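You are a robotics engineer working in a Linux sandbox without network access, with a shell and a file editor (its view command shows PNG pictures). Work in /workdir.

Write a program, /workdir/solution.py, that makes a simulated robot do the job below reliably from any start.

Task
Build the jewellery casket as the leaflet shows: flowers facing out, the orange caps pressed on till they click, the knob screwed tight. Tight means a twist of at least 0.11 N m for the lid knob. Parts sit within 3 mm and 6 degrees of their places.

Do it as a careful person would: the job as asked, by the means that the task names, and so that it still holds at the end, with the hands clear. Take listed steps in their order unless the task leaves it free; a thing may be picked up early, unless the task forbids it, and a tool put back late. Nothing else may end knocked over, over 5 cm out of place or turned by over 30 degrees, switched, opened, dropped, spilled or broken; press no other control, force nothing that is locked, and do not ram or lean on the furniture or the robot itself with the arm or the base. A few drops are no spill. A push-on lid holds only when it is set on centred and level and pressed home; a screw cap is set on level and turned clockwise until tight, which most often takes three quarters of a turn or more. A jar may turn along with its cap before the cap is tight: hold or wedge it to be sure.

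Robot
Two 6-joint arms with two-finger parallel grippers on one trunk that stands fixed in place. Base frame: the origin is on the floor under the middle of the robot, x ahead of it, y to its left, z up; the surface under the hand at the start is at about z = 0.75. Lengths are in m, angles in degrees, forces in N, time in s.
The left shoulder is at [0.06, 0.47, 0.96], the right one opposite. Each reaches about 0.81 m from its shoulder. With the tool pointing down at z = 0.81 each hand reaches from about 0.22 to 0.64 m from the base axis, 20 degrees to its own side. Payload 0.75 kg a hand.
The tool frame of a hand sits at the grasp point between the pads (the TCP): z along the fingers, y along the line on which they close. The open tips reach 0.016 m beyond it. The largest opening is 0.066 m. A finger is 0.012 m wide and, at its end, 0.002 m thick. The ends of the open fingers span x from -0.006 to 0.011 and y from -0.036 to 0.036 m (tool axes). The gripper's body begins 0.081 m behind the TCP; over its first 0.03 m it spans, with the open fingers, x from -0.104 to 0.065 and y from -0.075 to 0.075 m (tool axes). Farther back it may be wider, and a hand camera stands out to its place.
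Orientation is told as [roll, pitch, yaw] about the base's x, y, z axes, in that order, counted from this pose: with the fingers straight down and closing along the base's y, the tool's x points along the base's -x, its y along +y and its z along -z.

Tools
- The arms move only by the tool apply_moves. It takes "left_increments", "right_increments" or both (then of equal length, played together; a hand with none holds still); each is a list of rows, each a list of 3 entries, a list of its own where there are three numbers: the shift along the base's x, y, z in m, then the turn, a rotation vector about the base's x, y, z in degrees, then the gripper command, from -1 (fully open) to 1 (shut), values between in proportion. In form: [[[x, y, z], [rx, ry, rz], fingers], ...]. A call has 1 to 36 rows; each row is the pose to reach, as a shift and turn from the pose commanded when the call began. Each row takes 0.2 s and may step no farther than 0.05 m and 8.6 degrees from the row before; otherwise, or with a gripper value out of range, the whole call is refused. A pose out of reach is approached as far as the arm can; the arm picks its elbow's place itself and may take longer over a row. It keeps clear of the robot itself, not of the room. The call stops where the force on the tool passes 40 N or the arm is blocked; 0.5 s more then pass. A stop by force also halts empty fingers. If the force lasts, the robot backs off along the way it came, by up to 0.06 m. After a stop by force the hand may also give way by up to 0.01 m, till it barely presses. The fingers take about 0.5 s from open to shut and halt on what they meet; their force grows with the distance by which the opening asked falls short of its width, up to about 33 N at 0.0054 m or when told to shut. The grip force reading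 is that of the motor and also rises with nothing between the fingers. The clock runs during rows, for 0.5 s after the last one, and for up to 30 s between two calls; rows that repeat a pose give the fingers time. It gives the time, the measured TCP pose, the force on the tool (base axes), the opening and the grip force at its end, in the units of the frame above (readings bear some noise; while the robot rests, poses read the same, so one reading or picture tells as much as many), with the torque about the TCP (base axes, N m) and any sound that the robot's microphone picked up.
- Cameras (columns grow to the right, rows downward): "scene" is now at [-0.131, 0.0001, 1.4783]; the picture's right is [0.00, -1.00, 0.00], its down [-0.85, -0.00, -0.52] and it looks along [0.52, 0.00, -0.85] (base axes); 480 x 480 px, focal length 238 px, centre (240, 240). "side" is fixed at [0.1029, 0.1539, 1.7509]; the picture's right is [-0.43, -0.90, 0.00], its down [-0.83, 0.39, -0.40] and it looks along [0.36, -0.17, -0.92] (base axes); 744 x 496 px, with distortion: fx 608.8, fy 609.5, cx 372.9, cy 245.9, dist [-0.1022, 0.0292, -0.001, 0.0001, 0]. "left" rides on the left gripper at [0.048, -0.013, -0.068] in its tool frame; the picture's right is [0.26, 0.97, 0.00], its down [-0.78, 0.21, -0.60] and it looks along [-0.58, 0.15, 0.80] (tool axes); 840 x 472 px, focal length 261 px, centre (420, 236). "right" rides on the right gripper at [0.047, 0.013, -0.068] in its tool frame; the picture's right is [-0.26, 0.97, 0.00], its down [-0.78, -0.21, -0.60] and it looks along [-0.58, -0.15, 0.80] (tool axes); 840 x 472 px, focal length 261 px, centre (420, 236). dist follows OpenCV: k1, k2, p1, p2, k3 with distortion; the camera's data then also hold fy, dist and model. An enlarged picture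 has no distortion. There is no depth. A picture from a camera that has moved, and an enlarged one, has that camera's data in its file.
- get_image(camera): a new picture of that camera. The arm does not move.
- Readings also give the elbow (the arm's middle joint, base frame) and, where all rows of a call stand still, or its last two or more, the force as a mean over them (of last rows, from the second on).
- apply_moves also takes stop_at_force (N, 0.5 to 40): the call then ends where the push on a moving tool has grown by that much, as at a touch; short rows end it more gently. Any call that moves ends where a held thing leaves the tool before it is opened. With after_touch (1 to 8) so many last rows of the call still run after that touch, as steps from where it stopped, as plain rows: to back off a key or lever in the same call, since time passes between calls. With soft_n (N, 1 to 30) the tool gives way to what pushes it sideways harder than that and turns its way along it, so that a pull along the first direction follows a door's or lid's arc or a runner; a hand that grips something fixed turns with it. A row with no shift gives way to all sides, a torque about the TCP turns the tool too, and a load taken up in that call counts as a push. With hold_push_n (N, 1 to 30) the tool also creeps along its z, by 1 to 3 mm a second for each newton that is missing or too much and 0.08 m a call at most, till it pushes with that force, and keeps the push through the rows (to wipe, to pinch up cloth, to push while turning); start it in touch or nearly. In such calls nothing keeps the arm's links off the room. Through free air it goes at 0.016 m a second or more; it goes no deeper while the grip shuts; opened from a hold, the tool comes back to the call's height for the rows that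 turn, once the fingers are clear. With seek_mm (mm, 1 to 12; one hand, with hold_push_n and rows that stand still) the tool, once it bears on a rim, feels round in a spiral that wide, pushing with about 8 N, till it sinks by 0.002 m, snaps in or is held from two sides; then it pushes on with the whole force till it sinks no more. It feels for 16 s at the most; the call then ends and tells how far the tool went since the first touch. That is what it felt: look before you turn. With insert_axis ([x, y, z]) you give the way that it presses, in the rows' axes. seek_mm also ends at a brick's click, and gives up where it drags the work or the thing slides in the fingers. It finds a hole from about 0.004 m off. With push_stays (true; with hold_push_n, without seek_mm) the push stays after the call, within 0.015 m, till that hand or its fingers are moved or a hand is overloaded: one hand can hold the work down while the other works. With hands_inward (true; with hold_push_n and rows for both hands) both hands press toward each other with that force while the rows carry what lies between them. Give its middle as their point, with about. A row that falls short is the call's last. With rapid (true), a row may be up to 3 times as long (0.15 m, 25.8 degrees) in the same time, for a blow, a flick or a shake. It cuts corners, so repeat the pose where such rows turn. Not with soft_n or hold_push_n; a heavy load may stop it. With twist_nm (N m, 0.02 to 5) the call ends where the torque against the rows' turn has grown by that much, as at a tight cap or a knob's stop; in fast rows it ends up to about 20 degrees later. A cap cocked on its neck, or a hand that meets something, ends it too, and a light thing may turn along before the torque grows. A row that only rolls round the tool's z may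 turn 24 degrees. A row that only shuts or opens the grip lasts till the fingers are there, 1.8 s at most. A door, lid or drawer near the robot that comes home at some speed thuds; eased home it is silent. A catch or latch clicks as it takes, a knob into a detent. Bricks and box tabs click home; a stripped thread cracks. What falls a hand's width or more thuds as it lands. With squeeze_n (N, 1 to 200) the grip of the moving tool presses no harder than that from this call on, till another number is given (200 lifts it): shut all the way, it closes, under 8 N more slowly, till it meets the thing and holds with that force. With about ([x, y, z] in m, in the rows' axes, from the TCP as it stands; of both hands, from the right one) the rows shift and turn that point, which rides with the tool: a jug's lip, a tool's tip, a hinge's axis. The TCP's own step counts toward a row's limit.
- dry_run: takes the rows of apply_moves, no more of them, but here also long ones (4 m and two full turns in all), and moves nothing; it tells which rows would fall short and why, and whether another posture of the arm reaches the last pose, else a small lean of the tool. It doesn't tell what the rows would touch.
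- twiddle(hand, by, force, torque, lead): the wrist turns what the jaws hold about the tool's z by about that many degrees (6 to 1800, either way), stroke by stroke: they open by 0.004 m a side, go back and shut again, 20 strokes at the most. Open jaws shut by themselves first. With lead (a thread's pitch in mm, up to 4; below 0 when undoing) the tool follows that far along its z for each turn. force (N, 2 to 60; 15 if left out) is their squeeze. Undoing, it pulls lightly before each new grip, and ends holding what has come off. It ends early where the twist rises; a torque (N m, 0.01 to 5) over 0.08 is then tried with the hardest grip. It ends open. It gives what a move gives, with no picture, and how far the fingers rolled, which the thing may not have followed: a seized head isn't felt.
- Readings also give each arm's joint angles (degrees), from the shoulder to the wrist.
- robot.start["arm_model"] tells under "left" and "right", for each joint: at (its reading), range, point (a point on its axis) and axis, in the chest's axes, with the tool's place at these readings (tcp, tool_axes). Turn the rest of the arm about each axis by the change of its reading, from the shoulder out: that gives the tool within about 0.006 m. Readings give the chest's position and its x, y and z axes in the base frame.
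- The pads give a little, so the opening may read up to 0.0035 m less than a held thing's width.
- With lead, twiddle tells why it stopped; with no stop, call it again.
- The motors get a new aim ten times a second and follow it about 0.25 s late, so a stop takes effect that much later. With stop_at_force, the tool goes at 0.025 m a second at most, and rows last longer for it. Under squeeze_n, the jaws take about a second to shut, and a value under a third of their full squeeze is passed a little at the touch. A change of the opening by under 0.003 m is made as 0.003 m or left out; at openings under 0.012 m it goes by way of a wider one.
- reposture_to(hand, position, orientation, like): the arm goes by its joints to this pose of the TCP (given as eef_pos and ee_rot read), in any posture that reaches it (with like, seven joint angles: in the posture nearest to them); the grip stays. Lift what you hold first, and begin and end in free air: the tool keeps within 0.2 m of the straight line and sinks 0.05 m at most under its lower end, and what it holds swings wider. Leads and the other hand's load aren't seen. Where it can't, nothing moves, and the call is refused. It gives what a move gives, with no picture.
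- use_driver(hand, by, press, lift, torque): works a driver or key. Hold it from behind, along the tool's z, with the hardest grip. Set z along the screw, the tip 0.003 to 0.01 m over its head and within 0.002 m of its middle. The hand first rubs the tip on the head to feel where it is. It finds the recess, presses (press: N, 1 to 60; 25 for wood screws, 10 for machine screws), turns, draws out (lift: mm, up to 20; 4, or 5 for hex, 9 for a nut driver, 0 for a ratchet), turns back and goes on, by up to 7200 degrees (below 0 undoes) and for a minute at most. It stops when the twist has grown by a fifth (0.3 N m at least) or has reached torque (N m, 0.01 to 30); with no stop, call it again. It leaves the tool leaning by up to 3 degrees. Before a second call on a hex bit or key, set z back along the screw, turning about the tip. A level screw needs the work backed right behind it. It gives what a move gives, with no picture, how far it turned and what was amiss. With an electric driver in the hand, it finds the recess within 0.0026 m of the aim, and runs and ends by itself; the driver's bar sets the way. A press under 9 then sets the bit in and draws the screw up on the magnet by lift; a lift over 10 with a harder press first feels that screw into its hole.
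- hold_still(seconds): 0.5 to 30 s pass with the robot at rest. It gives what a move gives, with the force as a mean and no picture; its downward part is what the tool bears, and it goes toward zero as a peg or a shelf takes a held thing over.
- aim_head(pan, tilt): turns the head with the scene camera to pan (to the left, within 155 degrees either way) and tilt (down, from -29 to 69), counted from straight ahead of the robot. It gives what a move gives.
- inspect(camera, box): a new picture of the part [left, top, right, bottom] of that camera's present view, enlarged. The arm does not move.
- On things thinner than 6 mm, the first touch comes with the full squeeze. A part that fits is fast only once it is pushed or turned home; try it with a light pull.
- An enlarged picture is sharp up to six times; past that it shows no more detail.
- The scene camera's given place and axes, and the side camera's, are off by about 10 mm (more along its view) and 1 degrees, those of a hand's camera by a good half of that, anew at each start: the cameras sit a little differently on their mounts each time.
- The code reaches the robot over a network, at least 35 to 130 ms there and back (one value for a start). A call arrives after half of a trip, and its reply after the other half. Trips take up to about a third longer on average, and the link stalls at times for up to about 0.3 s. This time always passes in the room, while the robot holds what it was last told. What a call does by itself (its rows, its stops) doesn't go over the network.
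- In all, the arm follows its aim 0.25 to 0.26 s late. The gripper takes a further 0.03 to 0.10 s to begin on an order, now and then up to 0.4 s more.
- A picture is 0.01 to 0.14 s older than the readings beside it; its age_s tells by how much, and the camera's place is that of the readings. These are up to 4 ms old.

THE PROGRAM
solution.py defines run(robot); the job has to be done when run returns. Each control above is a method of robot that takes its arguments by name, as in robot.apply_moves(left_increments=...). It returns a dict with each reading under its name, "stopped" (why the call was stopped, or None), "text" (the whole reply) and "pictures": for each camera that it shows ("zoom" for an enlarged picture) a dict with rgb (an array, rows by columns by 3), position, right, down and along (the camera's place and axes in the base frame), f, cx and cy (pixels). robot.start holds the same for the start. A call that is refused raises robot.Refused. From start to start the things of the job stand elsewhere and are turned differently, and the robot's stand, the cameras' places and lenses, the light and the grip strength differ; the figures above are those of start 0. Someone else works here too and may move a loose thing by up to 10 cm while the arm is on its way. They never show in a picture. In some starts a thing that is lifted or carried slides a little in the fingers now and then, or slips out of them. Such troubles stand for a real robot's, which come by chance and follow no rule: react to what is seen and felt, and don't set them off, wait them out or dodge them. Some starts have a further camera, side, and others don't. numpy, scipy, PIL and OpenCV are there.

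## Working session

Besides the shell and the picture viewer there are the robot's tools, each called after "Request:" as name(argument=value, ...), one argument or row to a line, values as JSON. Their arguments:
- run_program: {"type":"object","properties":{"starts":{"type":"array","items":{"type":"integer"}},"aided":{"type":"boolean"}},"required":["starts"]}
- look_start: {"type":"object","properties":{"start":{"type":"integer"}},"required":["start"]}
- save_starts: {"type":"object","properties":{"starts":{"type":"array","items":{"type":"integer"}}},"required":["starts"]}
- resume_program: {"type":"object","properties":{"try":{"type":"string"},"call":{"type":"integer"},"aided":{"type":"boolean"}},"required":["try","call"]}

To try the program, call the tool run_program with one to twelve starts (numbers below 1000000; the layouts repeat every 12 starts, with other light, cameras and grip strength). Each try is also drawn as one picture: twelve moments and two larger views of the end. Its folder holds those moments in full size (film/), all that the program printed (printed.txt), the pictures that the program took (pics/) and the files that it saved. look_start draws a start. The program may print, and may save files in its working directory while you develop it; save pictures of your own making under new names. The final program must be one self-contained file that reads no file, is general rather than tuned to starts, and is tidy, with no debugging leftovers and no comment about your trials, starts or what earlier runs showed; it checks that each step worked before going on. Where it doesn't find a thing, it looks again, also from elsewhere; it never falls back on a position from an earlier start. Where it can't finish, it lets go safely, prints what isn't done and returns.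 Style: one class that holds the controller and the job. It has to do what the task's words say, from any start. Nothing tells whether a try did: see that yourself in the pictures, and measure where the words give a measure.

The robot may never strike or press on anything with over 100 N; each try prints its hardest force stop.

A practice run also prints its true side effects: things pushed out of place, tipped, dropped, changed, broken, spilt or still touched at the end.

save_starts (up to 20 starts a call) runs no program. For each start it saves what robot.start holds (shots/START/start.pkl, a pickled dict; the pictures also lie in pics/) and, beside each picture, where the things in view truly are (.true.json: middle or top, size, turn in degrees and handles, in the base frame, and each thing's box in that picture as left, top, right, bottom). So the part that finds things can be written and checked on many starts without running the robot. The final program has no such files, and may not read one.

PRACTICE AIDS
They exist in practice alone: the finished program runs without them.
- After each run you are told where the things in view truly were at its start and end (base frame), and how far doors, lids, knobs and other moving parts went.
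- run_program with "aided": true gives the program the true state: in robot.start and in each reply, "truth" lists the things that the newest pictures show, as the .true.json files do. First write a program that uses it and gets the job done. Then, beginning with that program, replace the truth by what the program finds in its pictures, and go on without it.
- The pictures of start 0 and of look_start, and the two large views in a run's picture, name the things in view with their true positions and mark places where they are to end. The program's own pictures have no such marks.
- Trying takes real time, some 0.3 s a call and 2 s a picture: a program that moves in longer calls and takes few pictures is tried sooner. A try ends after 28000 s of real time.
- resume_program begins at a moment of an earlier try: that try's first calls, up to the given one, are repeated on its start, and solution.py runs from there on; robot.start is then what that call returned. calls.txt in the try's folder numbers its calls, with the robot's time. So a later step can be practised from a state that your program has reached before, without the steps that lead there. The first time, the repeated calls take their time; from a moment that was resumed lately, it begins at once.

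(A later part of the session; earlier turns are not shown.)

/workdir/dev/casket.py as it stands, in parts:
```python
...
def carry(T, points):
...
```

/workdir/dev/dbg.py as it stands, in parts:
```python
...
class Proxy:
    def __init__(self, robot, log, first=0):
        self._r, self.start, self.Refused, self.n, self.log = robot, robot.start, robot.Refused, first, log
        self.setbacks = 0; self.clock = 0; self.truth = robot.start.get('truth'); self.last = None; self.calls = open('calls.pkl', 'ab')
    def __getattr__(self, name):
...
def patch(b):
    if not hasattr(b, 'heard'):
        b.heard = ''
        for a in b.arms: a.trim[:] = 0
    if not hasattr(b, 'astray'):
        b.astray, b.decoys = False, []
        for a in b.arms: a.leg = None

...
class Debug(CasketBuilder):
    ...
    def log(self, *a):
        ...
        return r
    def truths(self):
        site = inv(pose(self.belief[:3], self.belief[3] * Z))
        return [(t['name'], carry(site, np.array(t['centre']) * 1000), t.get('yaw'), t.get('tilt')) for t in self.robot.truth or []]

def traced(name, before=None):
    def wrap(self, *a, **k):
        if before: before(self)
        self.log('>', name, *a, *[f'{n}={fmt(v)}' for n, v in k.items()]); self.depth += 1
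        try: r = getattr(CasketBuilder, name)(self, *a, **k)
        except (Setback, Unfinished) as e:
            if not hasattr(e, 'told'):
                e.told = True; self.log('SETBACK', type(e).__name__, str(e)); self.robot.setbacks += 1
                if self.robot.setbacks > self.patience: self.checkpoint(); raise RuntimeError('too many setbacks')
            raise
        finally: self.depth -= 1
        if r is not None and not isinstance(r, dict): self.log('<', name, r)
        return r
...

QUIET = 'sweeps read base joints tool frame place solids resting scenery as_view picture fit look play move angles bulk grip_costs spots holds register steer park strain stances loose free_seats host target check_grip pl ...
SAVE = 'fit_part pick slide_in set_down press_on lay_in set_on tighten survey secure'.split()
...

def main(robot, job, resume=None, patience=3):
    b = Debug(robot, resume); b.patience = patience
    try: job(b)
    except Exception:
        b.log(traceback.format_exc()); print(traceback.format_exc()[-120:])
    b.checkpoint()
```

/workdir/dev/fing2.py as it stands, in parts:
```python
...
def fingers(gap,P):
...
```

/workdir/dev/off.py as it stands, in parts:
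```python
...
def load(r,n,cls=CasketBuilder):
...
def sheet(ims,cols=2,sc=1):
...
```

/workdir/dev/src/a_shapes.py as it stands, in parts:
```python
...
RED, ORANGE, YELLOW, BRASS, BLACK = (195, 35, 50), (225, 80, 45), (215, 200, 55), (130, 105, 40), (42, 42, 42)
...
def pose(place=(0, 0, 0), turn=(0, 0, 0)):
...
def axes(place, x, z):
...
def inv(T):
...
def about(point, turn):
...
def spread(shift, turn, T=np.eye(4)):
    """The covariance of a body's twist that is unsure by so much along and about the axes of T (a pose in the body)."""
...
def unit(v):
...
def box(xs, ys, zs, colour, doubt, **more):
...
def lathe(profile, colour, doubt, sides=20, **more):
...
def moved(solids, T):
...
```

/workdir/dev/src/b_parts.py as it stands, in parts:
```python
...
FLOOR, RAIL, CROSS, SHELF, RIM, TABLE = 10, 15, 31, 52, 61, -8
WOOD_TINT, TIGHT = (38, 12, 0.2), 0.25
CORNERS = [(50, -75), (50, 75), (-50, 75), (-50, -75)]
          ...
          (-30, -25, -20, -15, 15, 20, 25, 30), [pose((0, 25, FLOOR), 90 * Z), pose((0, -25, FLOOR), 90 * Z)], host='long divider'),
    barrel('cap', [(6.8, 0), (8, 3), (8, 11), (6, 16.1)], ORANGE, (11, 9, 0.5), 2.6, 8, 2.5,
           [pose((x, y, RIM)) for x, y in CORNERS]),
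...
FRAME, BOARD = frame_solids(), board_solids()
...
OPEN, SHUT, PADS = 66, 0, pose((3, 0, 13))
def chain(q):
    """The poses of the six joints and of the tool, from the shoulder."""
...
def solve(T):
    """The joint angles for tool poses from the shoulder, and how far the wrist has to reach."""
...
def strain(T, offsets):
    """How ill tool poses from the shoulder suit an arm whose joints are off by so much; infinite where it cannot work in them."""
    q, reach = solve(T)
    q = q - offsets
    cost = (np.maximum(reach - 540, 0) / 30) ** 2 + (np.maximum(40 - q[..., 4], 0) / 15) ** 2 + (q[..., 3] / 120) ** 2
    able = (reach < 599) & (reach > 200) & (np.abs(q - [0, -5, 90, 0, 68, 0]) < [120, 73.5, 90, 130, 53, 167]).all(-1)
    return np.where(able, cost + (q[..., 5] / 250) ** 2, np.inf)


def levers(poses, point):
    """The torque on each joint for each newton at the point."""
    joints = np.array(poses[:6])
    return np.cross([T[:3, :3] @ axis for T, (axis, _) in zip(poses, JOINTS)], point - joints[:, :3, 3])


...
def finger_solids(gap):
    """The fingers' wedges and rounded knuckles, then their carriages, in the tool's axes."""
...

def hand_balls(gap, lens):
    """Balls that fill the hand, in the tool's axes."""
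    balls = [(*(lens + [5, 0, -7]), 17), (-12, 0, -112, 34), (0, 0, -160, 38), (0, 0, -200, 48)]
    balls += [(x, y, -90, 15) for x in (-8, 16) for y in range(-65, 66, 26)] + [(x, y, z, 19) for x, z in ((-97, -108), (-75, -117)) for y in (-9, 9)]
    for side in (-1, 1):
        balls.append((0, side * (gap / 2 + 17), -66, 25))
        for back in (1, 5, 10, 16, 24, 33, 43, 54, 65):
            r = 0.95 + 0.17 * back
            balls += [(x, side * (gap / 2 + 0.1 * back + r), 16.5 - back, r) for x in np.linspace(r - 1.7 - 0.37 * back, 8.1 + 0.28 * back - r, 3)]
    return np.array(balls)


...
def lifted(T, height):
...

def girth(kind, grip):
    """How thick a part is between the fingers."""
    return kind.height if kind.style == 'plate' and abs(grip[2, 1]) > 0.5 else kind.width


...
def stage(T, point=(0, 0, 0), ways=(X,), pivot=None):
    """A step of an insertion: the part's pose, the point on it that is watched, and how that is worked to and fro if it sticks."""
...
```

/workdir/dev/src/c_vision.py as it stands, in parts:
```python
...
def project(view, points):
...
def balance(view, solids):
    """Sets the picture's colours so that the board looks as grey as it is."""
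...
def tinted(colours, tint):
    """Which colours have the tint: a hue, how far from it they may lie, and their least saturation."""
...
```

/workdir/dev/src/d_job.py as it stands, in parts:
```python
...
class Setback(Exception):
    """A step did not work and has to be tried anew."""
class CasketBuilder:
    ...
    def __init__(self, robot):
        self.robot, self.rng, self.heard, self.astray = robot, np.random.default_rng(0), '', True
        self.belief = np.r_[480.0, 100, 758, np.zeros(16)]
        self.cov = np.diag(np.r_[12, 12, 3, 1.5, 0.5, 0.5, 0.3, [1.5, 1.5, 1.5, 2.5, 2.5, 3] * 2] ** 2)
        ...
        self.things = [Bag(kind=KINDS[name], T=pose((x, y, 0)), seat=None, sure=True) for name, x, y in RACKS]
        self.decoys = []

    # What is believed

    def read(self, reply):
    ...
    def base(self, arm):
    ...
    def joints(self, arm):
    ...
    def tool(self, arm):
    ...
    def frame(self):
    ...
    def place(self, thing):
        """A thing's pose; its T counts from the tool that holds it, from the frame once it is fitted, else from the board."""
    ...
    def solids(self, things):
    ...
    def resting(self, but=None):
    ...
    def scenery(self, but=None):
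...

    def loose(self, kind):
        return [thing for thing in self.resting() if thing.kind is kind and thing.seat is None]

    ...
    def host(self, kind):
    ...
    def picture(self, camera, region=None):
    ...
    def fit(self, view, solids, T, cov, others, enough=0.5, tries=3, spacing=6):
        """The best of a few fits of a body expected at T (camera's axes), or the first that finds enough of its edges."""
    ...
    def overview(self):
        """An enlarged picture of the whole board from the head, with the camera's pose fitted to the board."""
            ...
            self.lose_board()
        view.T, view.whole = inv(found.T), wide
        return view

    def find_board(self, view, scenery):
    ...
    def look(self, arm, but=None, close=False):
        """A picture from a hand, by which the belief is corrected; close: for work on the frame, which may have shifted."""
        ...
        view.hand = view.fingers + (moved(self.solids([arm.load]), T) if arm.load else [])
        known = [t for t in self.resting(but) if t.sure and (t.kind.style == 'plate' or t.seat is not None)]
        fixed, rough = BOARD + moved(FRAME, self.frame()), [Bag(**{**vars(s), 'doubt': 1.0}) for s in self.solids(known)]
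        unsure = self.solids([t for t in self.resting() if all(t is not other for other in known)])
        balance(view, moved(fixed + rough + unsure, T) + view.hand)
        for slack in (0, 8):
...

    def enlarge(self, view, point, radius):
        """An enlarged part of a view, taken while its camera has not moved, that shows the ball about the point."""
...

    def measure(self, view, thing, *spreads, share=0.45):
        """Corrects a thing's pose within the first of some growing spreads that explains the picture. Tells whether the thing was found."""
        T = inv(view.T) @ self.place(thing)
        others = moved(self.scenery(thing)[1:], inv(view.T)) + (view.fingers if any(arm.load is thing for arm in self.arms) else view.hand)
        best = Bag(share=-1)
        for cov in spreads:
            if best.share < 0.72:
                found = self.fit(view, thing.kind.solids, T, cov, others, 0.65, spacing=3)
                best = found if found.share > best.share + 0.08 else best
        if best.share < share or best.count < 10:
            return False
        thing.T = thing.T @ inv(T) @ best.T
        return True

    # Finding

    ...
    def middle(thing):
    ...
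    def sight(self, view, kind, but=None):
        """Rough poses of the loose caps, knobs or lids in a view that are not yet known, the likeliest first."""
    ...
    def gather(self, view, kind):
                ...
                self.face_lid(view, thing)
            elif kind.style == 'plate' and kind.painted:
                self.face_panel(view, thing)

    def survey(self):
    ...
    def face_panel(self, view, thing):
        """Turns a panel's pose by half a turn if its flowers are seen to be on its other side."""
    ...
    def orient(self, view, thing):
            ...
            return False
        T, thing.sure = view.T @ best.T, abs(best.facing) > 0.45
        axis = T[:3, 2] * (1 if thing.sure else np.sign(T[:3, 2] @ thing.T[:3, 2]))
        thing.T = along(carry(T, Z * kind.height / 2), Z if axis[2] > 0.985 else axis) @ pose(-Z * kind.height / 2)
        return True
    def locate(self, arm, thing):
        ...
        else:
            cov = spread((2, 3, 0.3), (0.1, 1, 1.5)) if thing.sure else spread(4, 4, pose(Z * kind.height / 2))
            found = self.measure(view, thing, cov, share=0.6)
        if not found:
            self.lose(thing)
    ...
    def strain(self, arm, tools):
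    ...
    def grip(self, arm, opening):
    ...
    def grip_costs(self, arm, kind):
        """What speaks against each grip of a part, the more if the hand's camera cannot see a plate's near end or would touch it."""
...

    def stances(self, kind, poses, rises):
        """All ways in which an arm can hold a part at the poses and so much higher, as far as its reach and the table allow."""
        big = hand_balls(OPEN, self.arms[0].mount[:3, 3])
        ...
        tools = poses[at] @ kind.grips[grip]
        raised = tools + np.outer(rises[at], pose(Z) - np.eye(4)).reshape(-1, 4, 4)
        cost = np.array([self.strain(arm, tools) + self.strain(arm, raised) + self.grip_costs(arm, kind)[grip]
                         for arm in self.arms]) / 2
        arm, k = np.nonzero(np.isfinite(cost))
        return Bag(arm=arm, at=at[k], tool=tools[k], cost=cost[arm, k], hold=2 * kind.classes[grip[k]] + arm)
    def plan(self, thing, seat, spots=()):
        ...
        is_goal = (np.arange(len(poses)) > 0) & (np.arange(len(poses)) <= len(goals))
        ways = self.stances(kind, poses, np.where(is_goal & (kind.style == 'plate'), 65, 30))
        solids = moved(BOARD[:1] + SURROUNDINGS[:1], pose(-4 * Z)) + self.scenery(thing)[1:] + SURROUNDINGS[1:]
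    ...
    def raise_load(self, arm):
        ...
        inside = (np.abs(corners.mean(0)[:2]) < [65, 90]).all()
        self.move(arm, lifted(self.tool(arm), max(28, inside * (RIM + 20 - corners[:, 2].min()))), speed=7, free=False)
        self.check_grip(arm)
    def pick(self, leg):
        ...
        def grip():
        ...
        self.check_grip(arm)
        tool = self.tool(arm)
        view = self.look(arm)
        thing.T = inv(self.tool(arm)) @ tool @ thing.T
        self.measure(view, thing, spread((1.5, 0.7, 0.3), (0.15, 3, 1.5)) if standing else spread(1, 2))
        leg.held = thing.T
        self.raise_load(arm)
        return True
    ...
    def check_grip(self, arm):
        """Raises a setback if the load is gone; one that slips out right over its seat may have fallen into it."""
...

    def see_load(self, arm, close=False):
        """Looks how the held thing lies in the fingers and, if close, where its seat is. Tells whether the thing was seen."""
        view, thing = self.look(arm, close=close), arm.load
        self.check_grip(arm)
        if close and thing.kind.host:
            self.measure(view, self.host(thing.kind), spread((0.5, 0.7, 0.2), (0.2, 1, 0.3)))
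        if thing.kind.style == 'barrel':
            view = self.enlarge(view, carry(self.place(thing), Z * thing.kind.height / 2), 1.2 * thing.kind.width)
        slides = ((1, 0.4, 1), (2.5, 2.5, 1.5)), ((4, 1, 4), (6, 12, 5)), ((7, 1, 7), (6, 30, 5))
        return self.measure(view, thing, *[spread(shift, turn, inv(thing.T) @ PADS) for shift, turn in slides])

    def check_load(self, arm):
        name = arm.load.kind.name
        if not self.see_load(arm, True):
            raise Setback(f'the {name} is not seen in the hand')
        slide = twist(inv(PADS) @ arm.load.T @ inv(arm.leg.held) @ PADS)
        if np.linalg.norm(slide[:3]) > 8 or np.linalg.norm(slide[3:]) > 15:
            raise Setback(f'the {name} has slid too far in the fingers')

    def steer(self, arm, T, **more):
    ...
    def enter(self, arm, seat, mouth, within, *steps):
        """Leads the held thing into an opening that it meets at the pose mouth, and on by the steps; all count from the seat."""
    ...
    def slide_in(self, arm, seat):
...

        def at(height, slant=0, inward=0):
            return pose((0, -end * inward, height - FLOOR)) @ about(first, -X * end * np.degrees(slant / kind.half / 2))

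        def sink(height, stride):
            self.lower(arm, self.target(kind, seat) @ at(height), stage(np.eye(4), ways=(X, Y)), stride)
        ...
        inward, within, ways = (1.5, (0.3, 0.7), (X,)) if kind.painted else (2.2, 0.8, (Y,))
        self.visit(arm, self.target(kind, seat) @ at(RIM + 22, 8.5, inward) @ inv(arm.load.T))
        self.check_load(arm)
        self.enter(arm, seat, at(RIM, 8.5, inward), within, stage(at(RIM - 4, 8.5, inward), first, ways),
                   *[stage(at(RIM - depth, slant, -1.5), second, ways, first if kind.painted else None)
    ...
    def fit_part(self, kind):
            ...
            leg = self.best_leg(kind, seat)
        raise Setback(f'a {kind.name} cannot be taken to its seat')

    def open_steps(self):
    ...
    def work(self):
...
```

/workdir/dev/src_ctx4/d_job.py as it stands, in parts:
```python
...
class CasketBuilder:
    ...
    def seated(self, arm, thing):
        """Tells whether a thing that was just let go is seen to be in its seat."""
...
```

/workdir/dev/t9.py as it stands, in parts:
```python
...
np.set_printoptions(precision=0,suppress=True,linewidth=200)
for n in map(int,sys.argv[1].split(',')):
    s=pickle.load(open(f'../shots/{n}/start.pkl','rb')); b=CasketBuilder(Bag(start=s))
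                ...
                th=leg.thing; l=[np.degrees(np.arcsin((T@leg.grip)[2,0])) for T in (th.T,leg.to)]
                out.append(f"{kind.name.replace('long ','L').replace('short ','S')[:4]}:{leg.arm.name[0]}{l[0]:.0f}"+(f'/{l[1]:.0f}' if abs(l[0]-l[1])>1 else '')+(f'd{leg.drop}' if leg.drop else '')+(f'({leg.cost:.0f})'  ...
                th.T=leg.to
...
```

```bash
cd /workdir/dev; python3 ll.py 021_start24 631 648 f | cut -c1-170 | grep -v "withdraw\|overview"; python3 - <<'E'
from off import *
for n in (638,641,645):
    try: b,d=load('021_start24',n)
    except: continue
    print(n,[(t.kind.name,b.middle(t).round(1)) for t in b.things if t.kind.style=='barrel' and t.seat is None])
E
echo; python3 ll.py 021_start33 560 582 f | cut -c1-170 | grep -v "^[0-9]* fit[0-9][0-9]"
```

```text
631 fit1 share 0.79 n 679 d [-0 -0.59 -0.16 -0.06 0.01 0.01]
631 fit2 share 0.69 n 145 d [-0 -0.25 -0.02 -0.01 -0 0.02]
631 > misfit view cap
631 fit3 share 0.66 n 33 d [0.15 -0.21 -0.05 -0.26 -0.62 0]
631 fit4 share 0.70 n 35 d [0.26 -0.27 0.15 -0.77 -1.03 0.06]
631 < misfit [0.1 0.2 0 0.2 0.6 0]
631 > fit_part cap
631 > search cap
631 > survey
633 play 43 at [-302.1 -602.7 280.8] miss [0.1 -0.3 -0.2] [-0.1 0.0 -0.1] F [4 -1 3] gap 29.9
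636 fit1 share 0.77 n 791 d [-16.06 20.19 4.38 0.68 1.16 0.65]
636 fit2 share 0.81 n 114 d [2.27 -0.2 1.21 0.46 -1.16 0.27]
636 SETBACK Setback a cap cannot be taken to its seat
636 > survey
639 fit1 share 0.74 n 791 d [-15.88 20.11 4.19 0.56 1.07 0.57]
639 fit2 share 0.80 n 111 d [2.25 -0.24 1.49 0.72 -1.1 0.32]
639 > fit_part cap
639 SETBACK Setback a cap cannot be taken to its seat
639 > survey
642 fit1 share 0.73 n 780 d [-15.96 20.05 4.24 0.57 0.9 0.55]
642 fit2 share 0.79 n 110 d [2.21 -0.33 1.71 0.73 -0.94 0.36]
642 > fit_part cap
642 > pick {thing=cap arm=right grip=T[-1.7 0 22.3 0 160 0] to=T[-49.9 -74.2 61 -0 -0 44.6] drop=0 cost=1.1 girth=16 seat=T[-50 -75 61 -0 -0 45]}
643 play 25 at [38.7 -292.3 65.8] miss [-0.3 -0.9 -1.4] [-0.1 -0.2 -0] F [-6 -3 2] gap 66.0
643 > locate right cap
645 fit1 share 0.99 n 482 d [0.87 -0.41 -0.84 -0.05 -0.15 0.01]
646 > orient view cap
646 fit1 share 0.98 n 214 d [-1.03 -0.01 0.16 -0.33 -0.51 0]
646 < orient True
647 play 3 at [36.5 -290.8 46.7] miss [0.7 0.9 0.2] [-0.1 0.0 -0.1] F [2 1 2] gap 39.8
638 [('cap', array([-58.1,  17.5,   8. ])), ('knob', array([-191.3,  -16.1,   10. ]))]
641 [('cap', array([-58.7,  -1.9,   8. ])), ('knob', array([-190.1,  -16.1,   10. ]))]
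645 [('cap', array([  41. , -291.4,    8. ])), ('knob', array([-190.7,  -16.2,   10. ]))]

560 fit1 share 0.81 n 666 d [-0.06 -0.42 -0.18 0.01 0.07 -0.14]
560 fit2 share 0.56 n 85 d [-0.07 0.14 0.05 0 0.01 -0.05]
560 > misfit view cap
560 fit3 share 0.68 n 34 d [-0.11 -0.12 1.28 -0.17 -0.07 0]
560 fit4 share 0.72 n 36 d [-0.15 0 2.62 -0.47 0.01 0.02]
560 < misfit [0.1 0.1 1.2 0.1 0.0 0]
560 > fit_part cap
560 > pick {thing=cap arm=right grip=T[-4.2 0 21.7 0 150 0] to=T[50.1 -75.7 61 0 -0 44.6] drop=0 cost=2.0 girth=16 seat=T[50 -75 61 0 -0 45]}
562 play 41 at [124.8 -253.4 56.2] miss [-1.9 -2.3 -2.5] [0.2 0.0 -0.3] F [-3 -1 2] gap 65.9
562 > locate right cap
564 fit1 share 0.96 n 51 d [0.22 0.82 0.39 0.14 -0.14 0.07]
565 > orient view cap
565 fit1 share 0.23 n 51 d [-0.55 0.78 0.1 -0.35 0.35 -0]
565 fit2 share 0.53 n 115 d [-1.26 -1.44 -0.17 -9.91 7.73 0.01]
565 fit3 share 0.25 n 66 d [-5.85 -1.27 -3.9 -9.24 7.56 -0.02]
565 fit4 share 0.28 n 61 d [1.17 -0.16 -1.14 2.47 -16.88 0.07]
565 fit5 share 0.30 n 72 d [-2.94 0.87 3.12 3.92 17.7 -0.04]
565 fit6 share 0.52 n 111 d [-1.98 -1.85 1.03 -16.54 19.35 -0.18]
565 fit7 share 0.98 n 219 d [3.83 -2.57 1.38 -17.79 -25.98 -0]
565 fit8 share 0.28 n 60 d [-1.63 1.4 0.15 4.84 10.45 -0.37]
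565 fit9 share 0.36 n 92 d [-0.01 2.67 -4.48 7.56 -12.41 -0.28]
565 < orient True
565 < pick False
565 > pick {thing=cap arm=right grip=T[-12.0 0 0.2 103.2 -0 147.4] to=T[-158.0 -64.0 8 -110.4 29.5 110.4] drop=0 cost=15.4 girth=16 seat=None}
567 play 41 at [121.0 -253.9 56.9] miss [0.7 -1.5 0.2] [0.1 0.2 -0.1] F [-11 -5 1] gap 65.9
567 > locate right cap
569 fit1 share 0.89 n 489 d [-0.65 -0.6 -0.35 -0.18 0.26 -0.09]
570 > orient view cap
570 fit1 share 0.82 n 136 d [0.11 0.19 -0.43 0.14 0.2 -0]
570 fit2 share 0.30 n 62 d [2.82 1.04 6.97 14.43 -15.55 -0.04]
570 fit3 share 0.32 n 68 d [-0.99 1.96 -5.3 9.7 15.41 -0.04]
570 fit4 share 0.34 n 67 d [-2.22 -2.58 4.21 -20.1 17.1 -0.03]
570 fit5 share 0.32 n 64 d [1.69 -2.6 -2.32 -21.73 -15.68 0.05]
570 fit6 share 0.34 n 72 d [-0.67 -2.44 3.13 -18.88 -4.38 -0.68]
570 fit7 share 0.37 n 69 d [-0.92 -2.9 0.97 -22.98 3.79 -0.02]
570 fit8 share 0.38 n 69 d [-1.21 0.61 0.04 2.88 9.3 -0.05]
570 fit9 share 0.46 n 86 d [1.2 -0.14 1.44 -0.78 -7.81 -0.01]
570 < orient True
570 > watch right [128.2 -250.7 -0.3] 70 [0.9 0.1 -0]
571 play 35 at [109.6 -258.1 67.4] miss [-0.2 -0.7 -2.3] [0.0 0.1 -0.2] F [-0 -0 2] gap 65.9
571 < watch True
571 > locate right cap
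573 fit1 share 1.00 n 33 d [0.59 0.25 0.56 0.06 -0.09 -0.03]
574 > orient view cap
574 fit1 share 0.99 n 208 d [0.14 0.37 0.03 0.6 -0.4 0]
574 < orient True
574 < pick False
574 > pick {thing=cap arm=right grip=T[-12.0 0 0.2 103.2 -0 147.4] to=T[-158.0 -64.0 8 -110.4 29.5 110.4] drop=0 cost=15.4 girth=16 seat=None}
575 play 35 at [120.4 -251.8 58.0] miss [-0.2 -0.0 1.4] [0.2 -0.2 0.0] F [-3 -2 2] gap 65.9
575 > locate right cap
577 fit1 share 0.87 n 496 d [-0.68 0 -0.65 -0.07 0.11 0.04]
578 > orient view cap
578 fit1 share 0.84 n 140 d [-0.12 0.09 -0.42 0.11 0.2 0]
578 fit2 share 0.31 n 66 d [2.75 0.78 7.66 13.14 -15.39 0.02]
578 fit3 share 0.34 n 74 d [-1.07 1.91 -5.78 9.16 15.86 0.03]
578 fit4 share 0.33 n 63 d [-2.08 -2.63 4.27 -20.62 16.29 0.03]
578 fit5 share 0.34 n 66 d [1.69 -2.64 -1.97 -22.19 -15.2 0.02]
578 fit6 share 0.35 n 71 d [-0.49 -2.55 2.75 -19.48 -4.08 -0.59]
578 fit7 share 0.39 n 73 d [-1.05 -2.86 0.78 -23.07 4.48 -0.17]
578 fit8 share 0.39 n 73 d [-0.84 0.62 0.05 3.18 7.31 -0]
578 fit9 share 0.45 n 84 d [1.17 -0.12 1.44 -1.32 -7.49 -0.05]
578 < orient True
578 > watch right [128.2 -250.7 -0.6] 70 [0.9 0.1 0.0]
579 play 35 at [109.2 -258.7 66.3] miss [-0.7 -1.2 -3.2] [-0.0 0.2 -0.1] F [-1 -1 2] gap 65.9
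579 < watch True
579 > locate right cap
581 fit1 share 1.00 n 36 d [0.78 -0.12 0.41 0.04 -0.09 -0.05]
582 > orient view cap
582 fit1 share 0.99 n 207 d [-0.31 0.11 -0.45 0.07 0.06 0]
582 < orient True
582 < pick False
582 > pick {thing=cap arm=right grip=T[-12.0 0 0.2 103.2 -0 147.4] to=T[-158.0 -64.0 8 -110.4 29.5 110.4] drop=0 cost=15.4 girth=16 seat=None}
```

```bash
cd /workdir/dev; cat > t37.py <<'E'
from off import *
ims=[]
for r,n in (('021_start24',636),('021_start28',45),('021_start25',413)):
    b,d=load(r,n); w=load(r,n-1)[1]; seq=[w,d]
    class F2(Fake):
        def aim_head(s,**k): return None
        def get_image(s,**k): return seq.pop(0)['reply']
        inspect=get_image
    b.robot=F2(d); v=b.overview(); b.things=[t for t in b.things if t.kind.style=='plate' or t.seat is not None]
    im=np.clip(v.image,0,255).astype(np.uint8).copy(); m=tinted(v.image,KINDS['cap'].tint)
    hsv=cv2.cvtColor(np.float32(v.image/255),cv2.COLOR_RGB2HSV)
    for T in b.sight(v,KINDS['cap']):
        uv=project(v,carry(inv(v.T)@T,Z*8)).astype(int); cv2.circle(im,tuple(uv),10,(255,255,0)); s=np.s_[uv[1]-4:uv[1]+5,uv[0]-4:uv[0]+5]
        print(r,T[:3,3].round(),hsv[s][m[s]].mean(0),m[s].sum())
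    im2=im.copy(); im2[m]=(255,0,255); ims+=[im[130:370],im2[130:370]]
sheet(ims,2,1.5)
E
python3 t37.py
```

```text
021_start24 [-58.  18.  -0.] [16.92  0.54  0.21] 15
021_start24 [-168.  251.   -0.] [8.69 0.68 0.74] 61
021_start24 [  41. -292.   -0.] [11.25  0.74  0.5 ] 42
021_start24 [-154.  172.   -0.] [9.52 0.69 0.81] 58
021_start24 [-157.  232.   -0.] [8.41 0.8  0.45] 29
021_start24 [-202.  224.   -0.] [7.68 0.79 0.69] 22
021_start24 [-206.  194.   -8.] [10.49  0.67  0.15] 12Traceback (most recent call last):
  File "/workdir/dev/t37.py", line 4, in <module>
    b,d=load(r,n); w=load(r,n-1)[1]; seq=[w,d]
                     ~~~~^^^^^^^
  File "/workdir/dev/off.py", line 13, in load
    d=pickle.load(open(f'{rundir(r)}/looks/{n}.pkl','rb'))
                  ~~~~^^^^^^^^^^^^^^^^^^^^^^^^^^^^^^^^^^^
FileNotFoundError: [Errno 2] No such file or directory: '/workdir/runs/021_start28/looks/44.pkl'
```

```bash
cd /workdir/dev; cat > /tmp/ed.py <<'E'
class Ed:
    def __init__(s,p): s.p='/workdir/dev/src/'+p; s.s=open(s.p).read()
    def rep(s,a,b,n=1):
        assert s.s.count(a)==n,(a,s.s.count(a)); s.s=s.s.replace(a,b)
    def span(s,a,b,new):
        i=s.s.index(a); j=s.s.index(b,i); s.s=s.s[:i]+new+s.s[j:]
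    def save(s): open(s.p,'w').write(s.s)
E
cp /tmp/ed.py ed.py; grep -n "^def \|^[A-Z]" src/a_shapes.py | tail -3; python3 - <<'E'
from ed import Ed
e=Ed('b_parts.py')
e.rep("ORANGE, (11, 9, 0.5)","ORANGE, (11, 9, 0.57)")
e.rep("WOOD_TINT, TIGHT = (38, 12, 0.2), 0.25","WOOD_TINT, TIGHT, SLANT = (38, 12, 0.2), 0.25, 8.5")
e.span("    cost = (np.maximum(reach - 540, 0)","def levers","""    cost = (np.maximum(reach - 540, 0) / 30) ** 2 + ((np.maximum([45, 40] - q[..., [2, 4]], 0) / [5, 15]) ** 2).sum(-1)
    able = (reach > 200) & (np.abs(q - [0, -5, 104, 0, 68, 0]) < [120, 73.5, 76, 130, 53, 167]).all(-1)
    return np.where(able, cost + (q[..., 3] / 120) ** 2 + (q[..., 5] / 250) ** 2, np.inf)


""")
e.rep("def hand_balls(gap, lens):",'''def arm_solids(q, gap, lens):
    """The hand and the forearm, generously, from the shoulder."""
    rough = [box((-26, 34), (-80, 80), (-108, -75), BLACK, 9), box((-118, 0), (-30, 30), (-138, -87), BLACK, 9),
             box(*(lens + [5, 0, -7] + np.array([[-26], [26]])).T, BLACK, 9), lathe([(52, -250), (45, -90)], BLACK, 9, 8)]
    poses = chain(q)
    return moved(finger_solids(gap) + rough, poses[6]) + moved([lathe([(45, -30), (45, 320)], BLACK, 9, 8)], poses[2])


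def hand_balls(gap, lens):''')
e.rep("def girth(kind, grip):",'''def slanted(kind, end, height, slant=0, inward=0):
    """A plate's pose from its seat, with the lower corner at that end so high and so far inward, and the other higher by slant."""
    return pose((0, -end * inward, height - FLOOR)) @ about(Y * end * kind.half, -X * end * np.degrees(slant / kind.half / 2))


def squared(kind, T):
    """The pose of a part in the tool's axes, changed the least so that it lies squarely between the fingers."""
    axis, kept = (T[:3, np.abs(T[1, :3]).argmax()], Y) if kind.style == 'plate' else (T[:3, 2], X + Z)
    T = about(PADS[:3, 3], np.degrees(np.cross(axis, unit(axis * kept)))) @ T
    return pose(-Y * carry(T, Z * kind.height / 2)[1]) @ T


def girth(kind, grip):''')
e.save()

e=Ed('d_job.py')
e.rep("""        self.decoys = []

    # What""","""        self.decoys, self.outlook = [], None

    # What""")
e.rep("""    def loose(self, kind):""",'''    def landmarks(self, but=None):
        """The solids of the resting things whose places are known to a millimetre, and those of the others."""
        known, unsure = [], []
        for thing in self.resting(but):
            (known if thing.sure and (thing.kind.style == 'plate' or thing.seat is not None) else unsure).append(thing)
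        return [Bag(**{**vars(s), 'doubt': 1.0}) for s in self.solids(known)], unsure and self.solids(unsure)

    def loose(self, kind):'''.replace("unsure and self.solids(unsure)","self.solids(unsure)"))
e.rep("""        known = [t for t in self.resting(but) if t.sure and (t.kind.style == 'plate' or t.seat is not None)]
        fixed, rough = BOARD + moved(FRAME, self.frame()), [Bag(**{**vars(s), 'doubt': 1.0}) for s in self.solids(known)]
        unsure = self.solids([t for t in self.resting() if all(t is not other for other in known)])
""","""        fixed, (rough, unsure) = BOARD + moved(FRAME, self.frame()), self.landmarks(but)
""")
e.rep("""        known, unsure = [], []
        for thing in self.resting(but):
            (known if thing.sure and (""","""        known, unsure = [], []
        for thing in self.resting():
            (known if thing is not but and thing.sure and (""")
e.rep("""        view.T, view.whole = inv(found.T), wide
        return view
""",'''        self.outlook, view.T, view.whole = view.T @ found.T, inv(found.T), wide
        return view

    def glance(self, arm, point):
        """An enlarged picture from the head of the arm's work at the point, with the camera's pose fitted to the scenery, or None."""
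        wide = self.picture('scene')
        head, wide.T, wide.gain = wide.T, inv(self.outlook) @ wide.T, 1
        view, T = self.enlarge(wide, point, 0), inv(wide.T)
        limb = moved(arm_solids(self.joints(arm), arm.gap, arm.mount[:3, 3]), self.base(arm))
        rough, unsure = self.landmarks()
        fixed, others = BOARD + moved(FRAME, self.frame()) + rough, moved(unsure + limb + self.solids([arm.load]), T)
        balance(view, moved(fixed, T) + others)
        found = self.fit(view, fixed, T, spread(6, 0.3, pose(point)), others, 0.6, spacing=4)
        if found.share < 0.4 or found.count < 80:
            return None
        self.outlook, view.T, view.fingers = head @ found.T, inv(found.T), moved(limb, found.T)
        return view
''')
e.span("    def measure(self, view, thing, *spreads","    # Finding",'''    def measure(self, view, thing, *spreads, share=0.45):
        """Corrects a thing's pose within the first of some growing spreads that explains the picture. Gives the fit, or None."""
        T, best = inv(view.T) @ self.place(thing), Bag(share=-1)
        others = moved(self.scenery(thing)[1:], inv(view.T)) + (view.fingers if any(arm.load is thing for arm in self.arms) else view.hand)
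        for cov in spreads:
            if best.share < 0.72:
                found = self.fit(view, thing.kind.solids, T, cov, others, 0.65, spacing=3)
                best = found if found.share > best.share + 0.08 else best
        if best.share < share or best.count < 10:
            return None
        thing.T = thing.T @ inv(T) @ best.T
        return best

''')
e.rep("""        T, thing.sure = view.T @ best.T, abs(best.facing) > 0.45
        axis = T[:3, 2] * (1 if thing.sure else np.sign(T[:3, 2] @ thing.T[:3, 2]))
""","""        T, plain = view.T @ best.T, abs(best.facing) > 0.45
        axis = T[:3, 2] * (1 if plain else np.sign(T[:3, 2] @ thing.T[:3, 2]))
        thing.sure = plain or (thing.sure and axis @ thing.T[:3, 2] > 0.9)
""")
e.rep("found = self.measure(view, thing, cov, share=0.6)","found = self.measure(view, thing, cov)")
e.rep("""            cov = spread((2, 3, 0.3), (0.1, 1, 1.5)) if thing.sure else spread(4, 4, pose(Z * kind.height / 2))
            found = self.measure(view, thing, cov)
""","""            found = self.measure(view, thing, spread((2, 3, 0.3), (0.1, 1, 1.5)) if thing.sure else spread(3, 3, pose(Z * kind.height / 2)))
""")
e.rep("""            elif kind.style == 'plate' and kind.painted:
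                self.face_panel(view, thing)
""","""            elif kind.style == 'plate':
                if not thing.sure and thing.T[2, 2] > 0.99 and abs(thing.T[2, 3]) < 5:
                    thing.T, thing.sure = axes(self.middle(thing) * [1, 1, 0], unit(thing.T[:3, 0] * [1, 1, 0]), Z), True
                if kind.painted:
                    self.face_panel(view, thing)
""")
# planner
e.rep('''    def stances(self, kind, poses, rises):
        """All ways in which an arm can hold a part at the poses and so much higher, as far as its reach and the table allow."""''',
'''    def stances(self, kind, poses, seated):
        """All ways in which an arm can hold a part at the poses and on its way down to them, as far as its reach and the table allow."""''')
e.rep("""        raised = tools + np.outer(rises[at], pose(Z) - np.eye(4)).reshape(-1, 4, 4)
        cost = np.array([self.strain(arm, tools) + self.strain(arm, raised) + self.grip_costs(arm, kind)[grip]
                         for arm in self.arms]) / 2
""","""        raised, entering = lifted(tools, 30), np.flatnonzero(seated[at] & (kind.style == 'plate'))
        for k in entering:
            G = kind.grips[grip[k]]
            raised[k] = poses[at[k]] @ slanted(kind, np.sign(G[1, 0]), RIM + 10, SLANT) @ G
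        cost = np.array([self.strain(arm, tools) + self.strain(arm, raised) + self.grip_costs(arm, kind)[grip] for arm in self.arms]) / 2
""".replace("raised, entering = lifted(tools, 30), np.flatnonzero(seated[at] & (kind.style == 'plate'))\n        for k in entering:","raised = lifted(tools, 30)\n        for k in np.flatnonzero(seated[at] & (kind.style == 'plate')):"))
e.rep("ways = self.stances(kind, poses, np.where(is_goal & (kind.style == 'plate'), 65, 30))","ways = self.stances(kind, poses, is_goal)")
# pick
e.rep("""        tool = self.tool(arm)
        view = self.look(arm)
        thing.T = inv(self.tool(arm)) @ tool @ thing.T
        self.measure(view, thing, spread((1.5, 0.7, 0.3), (0.15, 3, 1.5)) if standing else spread(1, 2))
        leg.held = thing.T
""","""        thing.T = leg.held = squared(kind, thing.T)
""")
e.span("    def see_load(self, arm, close=False):","    def check_load",'''    def see_load(self, arm, close=False):
        """Looks how the held thing lies in the fingers and, if close, where its seat is. Tells whether the thing was seen.

        The hand sees a plate edge on, so it takes the head's view to tell how that has slid.
        """
        view, thing, kind = self.look(arm, close=close), arm.load, arm.load.kind
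        self.check_grip(arm)
        if close and kind.host:
            self.measure(view, self.host(kind), spread((0.5, 0.7, 0.2), (0.2, 1, 0.3)))
        middle, cant = carry(self.place(thing), Z * kind.height / 2), 0.4 if kind.style == 'plate' else 2
        slides = [spread((shift, 0.2, shift), (cant, turn, cant), inv(thing.T) @ PADS) for shift, turn in ((1, 2.5), (4, 10), (8, 25))]
        if kind.style == 'barrel':
            view = self.enlarge(view, middle, 1.2 * kind.width)
        outside = self.glance(arm, middle) if kind.style == 'plate' else None
        found = outside and self.measure(outside, thing, *[cov + spread(0.5, 0.2) for cov in slides], share=0.55)
        thing.T = squared(kind, thing.T)
        return bool(self.measure(view, thing, *([found.cov + slides[0] / 16] if found else slides)) or found)

''')
e.span("        def at(height, slant=0, inward=0):","        def sink","""        def at(*place):
            return slanted(kind, end, *place)

""")
e.rep("at(RIM + 22, 8.5, inward)","at(RIM + 22, SLANT, inward)")
e.rep("self.enter(arm, seat, at(RIM, 8.5, inward), within, stage(at(RIM - 4, 8.5, inward), first, ways),","self.enter(arm, seat, at(RIM, SLANT, inward), within, stage(at(RIM - 4, SLANT, inward), first, ways),")
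e.rep("max(28, inside * (RIM + 20 - corners[:, 2].min()))","max(28, inside * (RIM + 35 - corners[:, 2].min()))")
e.rep("""        raise Setback(f'a {kind.name} cannot be taken to its seat')
""","""        self.decoys += [thing.T[:3, 3] for thing in self.loose(kind) if not thing.sure]
        raise Setback(f'a {kind.name} cannot be taken to its seat')
""")
e.save()
E
python3 build.py; sed -i 's/^        b.astray, b.decoys = False, \[\]/        b.astray, b.decoys = False, []/' dbg.py; python3 - <<'E'
s=open('/workdir/dev/t9.py').read()
s=s.replace("""+('>' if leg.seat is None else ''))""","""+('>' if leg.seat is None else '')+far(b,leg))""")
s=s.replace("for n in map","""def far(b,leg):
    k=leg.thing.kind; T=leg.to@slanted(k,np.sign(leg.grip[1,0]),RIM+7,SLANT)@leg.grip if k.style=='plate' and leg.seat is not None else leg.to@leg.grip
    r=[solve(inv(b.base(leg.arm))@t)[1] for t in (leg.thing.T@leg.grip,T)]
    return f'[{r[0]:.0f},{r[1]:.0f}]' if max(r)>578 else ''
for n in map""",1)
open('/workdir/dev/t9.py','w').write(s)
E
(python3 t9.py 0,1,2,3,4,5 & python3 t9.py 6,7,8,9,10,11; wait)
```

```text
110:def lathe(profile, colour, doubt, sides=20, **more):
115:def moved(solids, T):
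123:def clearance(balls, solids):
6 [486. 100.] Lpan:l-15 Lpan:l0 Span:r-15(5)> Span:l-25 Span:r35(5)> Span:l-0 Ldiv:l15 Sdiv:r0(4)> Sdiv:l-10 Sdiv:r-10(4)> Sdiv:l-5 cap:l30 cap:l40 cap:r0(3)> cap:l-10 cap:r20 lid:l15 knob:r40(3) 20s
0 [536.  50.] Lpan:l0(11)> Lpan:l-35(8)[530,588] Lpan:l-20 Span:r20(7)> Span:r-30(3) Span:r-45(8)> Span:l-15 Ldiv:l35(3) Sdiv:r0(7)> Sdiv:l-25(4) Sdiv:r-20(6)> Sdiv:l-15 cap:l-30 cap:r0/-9(3)> cap:l-10 cap:r40(3) cap:r-20 lid:l25 knob:l30 26s
7 [436. 150.] Lpan:l0 Lpan:l0 Span:l25 Span:l35(5)[579,488] Ldiv:l15 Sdiv:r0(4)> Sdiv:l-5 Sdiv:r0(4)> Sdiv:l-5 cap:l-10 cap:l-20 cap:l40(4) cap:r30 lid:l10 knob:l0 11s
8 [486.  50.] Lpan:l-20 Lpan:l-5 Span:r5(5)> Span:r-25 Span:r-25(4)> Span:l-5 Ldiv:l-10 Sdiv:r0(5)> Sdiv:l-15 Sdiv:r0(4)> Sdiv:l-10 cap:l30 cap:l40(3) cap:r30 cap:r10 lid:l25 knob:r40 16s
1 [536. 100.] Lpan:l-25(5)[561,582] Lpan:l-10 Span:r30(8)> Span:l-30(3) Span:r-45(11)>[588,536] Span:l-5 Ldiv:l-15 Sdiv:r-5(5)> Sdiv:l-15 Sdiv:r-25(6)> Sdiv:l-10 cap:l-40(6) cap:r0/-10(4)> cap:l-20 cap:r-10/-7(3)> cap:l-10 cap:r-30 lid:l20 knob:l30 46s
9 [536.   0.] Lpan:l0(18)> Lpan:l-50d5(14)[492,588] Lpan:l-20 Span:r10(5)> Span:r-20 Span:r30(7)> Span:l-25 Ldiv:l45(6)[448,584] Sdiv:r0(7)> Sdiv:l-25(4) Sdiv:r-25(4) cap:l-40(5)[578,537] cap:r40(3) cap:r20(16)> cap:r-50/40 cap:r42/-20(17)> cap:r-50/40 lid:l35 knob:r40 37s
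2 [486. 100.] Lpan:l-15 Lpan:l0 Span:r-15(5)> Span:l-25 Span:r-30(6)> Span:l-0 Ldiv:l15 Sdiv:r0(4)> Sdiv:l-10 Sdiv:r-10(4)> Sdiv:l-5 cap:l-30 cap:l30 cap:l30 cap:r20 lid:l15 knob:r-50/40(19)> knob:l-60/30 16s
10 [436. 150.] Lpan:l0 Lpan:l0 Span:l25 Span:l35(5)[579,488] Ldiv:l15 Sdiv:r0(4)> Sdiv:l-5 Sdiv:r0(4)> Sdiv:l-5 cap:l-10 cap:l-10 cap:l-20 cap:l-20 lid:l15 knob:r50(4) 11s
3 [436. 200.] Lpan:l0 Lpan:l0 Span:l15 Span:l-25 Ldiv:l15 Sdiv:r0(4)> Sdiv:l-5 Sdiv:r-10(4)> Sdiv:l-5 cap:l-10 cap:l0 cap:l20 cap:r-10(3)> cap:l0 lid:l10 knob:l10 13s
11 [486.   0.] Lpan:l0(8)> Lpan:r-35(5) Lpan:l-15 Span:r0(4)> Span:l-10 Span:r0(4)[582,572] Ldiv:l-15 Sdiv:r0(5)> Sdiv:l-15 Sdiv:r-15 cap:l40(3) cap:r30 cap:r20 cap:r-10 lid:l25 knob:r30 13s
4 [436.   0.] Lpan:l-20 Lpan:l-5 Span:r0(3)> Span:l-5 Span:r0 Ldiv:l-10 Sdiv:r-15 Sdiv:r-10 cap:r-10 cap:l30 cap:r30 cap:r0 lid:l25 knob:r20 7s
5 [436. 100.] Lpan:l-5 Lpan:l0 Span:l30(4)[581,560] Span:r-20(4)> Span:l-15 Ldiv:l15 Sdiv:r0(4)> Sdiv:l-5 Sdiv:r0(4)> Sdiv:l-5 cap:l-20 cap:l-10 cap:l40(3) cap:r10/0(3)> cap:l0 lid:l5 knob:l-20 13s
```

```bash
cd /workdir/dev; python3 - <<'E'
s=open('dbg.py').read()
s=s.replace("def main(robot, job, resume=None, patience=3):\n    b = Debug(robot, resume); b.patience = patience","def main(robot, job, resume=None, patience=3, limit=1e9):\n    b = Debug(robot, resume); b.patience = patience; b.robot.limit = limit")
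s=s.replace("        if before: before(self)\n","        if before: before(self)\n        if name == 'fit_part' and self.robot.clock > self.robot.limit: raise RuntimeError('time limit')\n")
s=s.replace("self.setbacks = 0;","self.setbacks = 0; self.limit = 1e9;")
s=s.replace("QUIET = 'sweeps","QUIET = 'landmarks glance sweeps")
s=s.replace("    def truths(self):","""    def glance(self, arm, point):
        v = super().glance(arm, point); self.log('head', v is not None); return v
    def truths(self):""")
open('dbg.py','w').write(s)
E
cat > ../solution.py <<'E'
import sys; sys.path.insert(0,'/workdir/dev')
from dbg import *
def run(robot): main(robot, lambda b: b.work(), limit=260)
E
python3 -c "import dbg"
```

```text
(no output)
```

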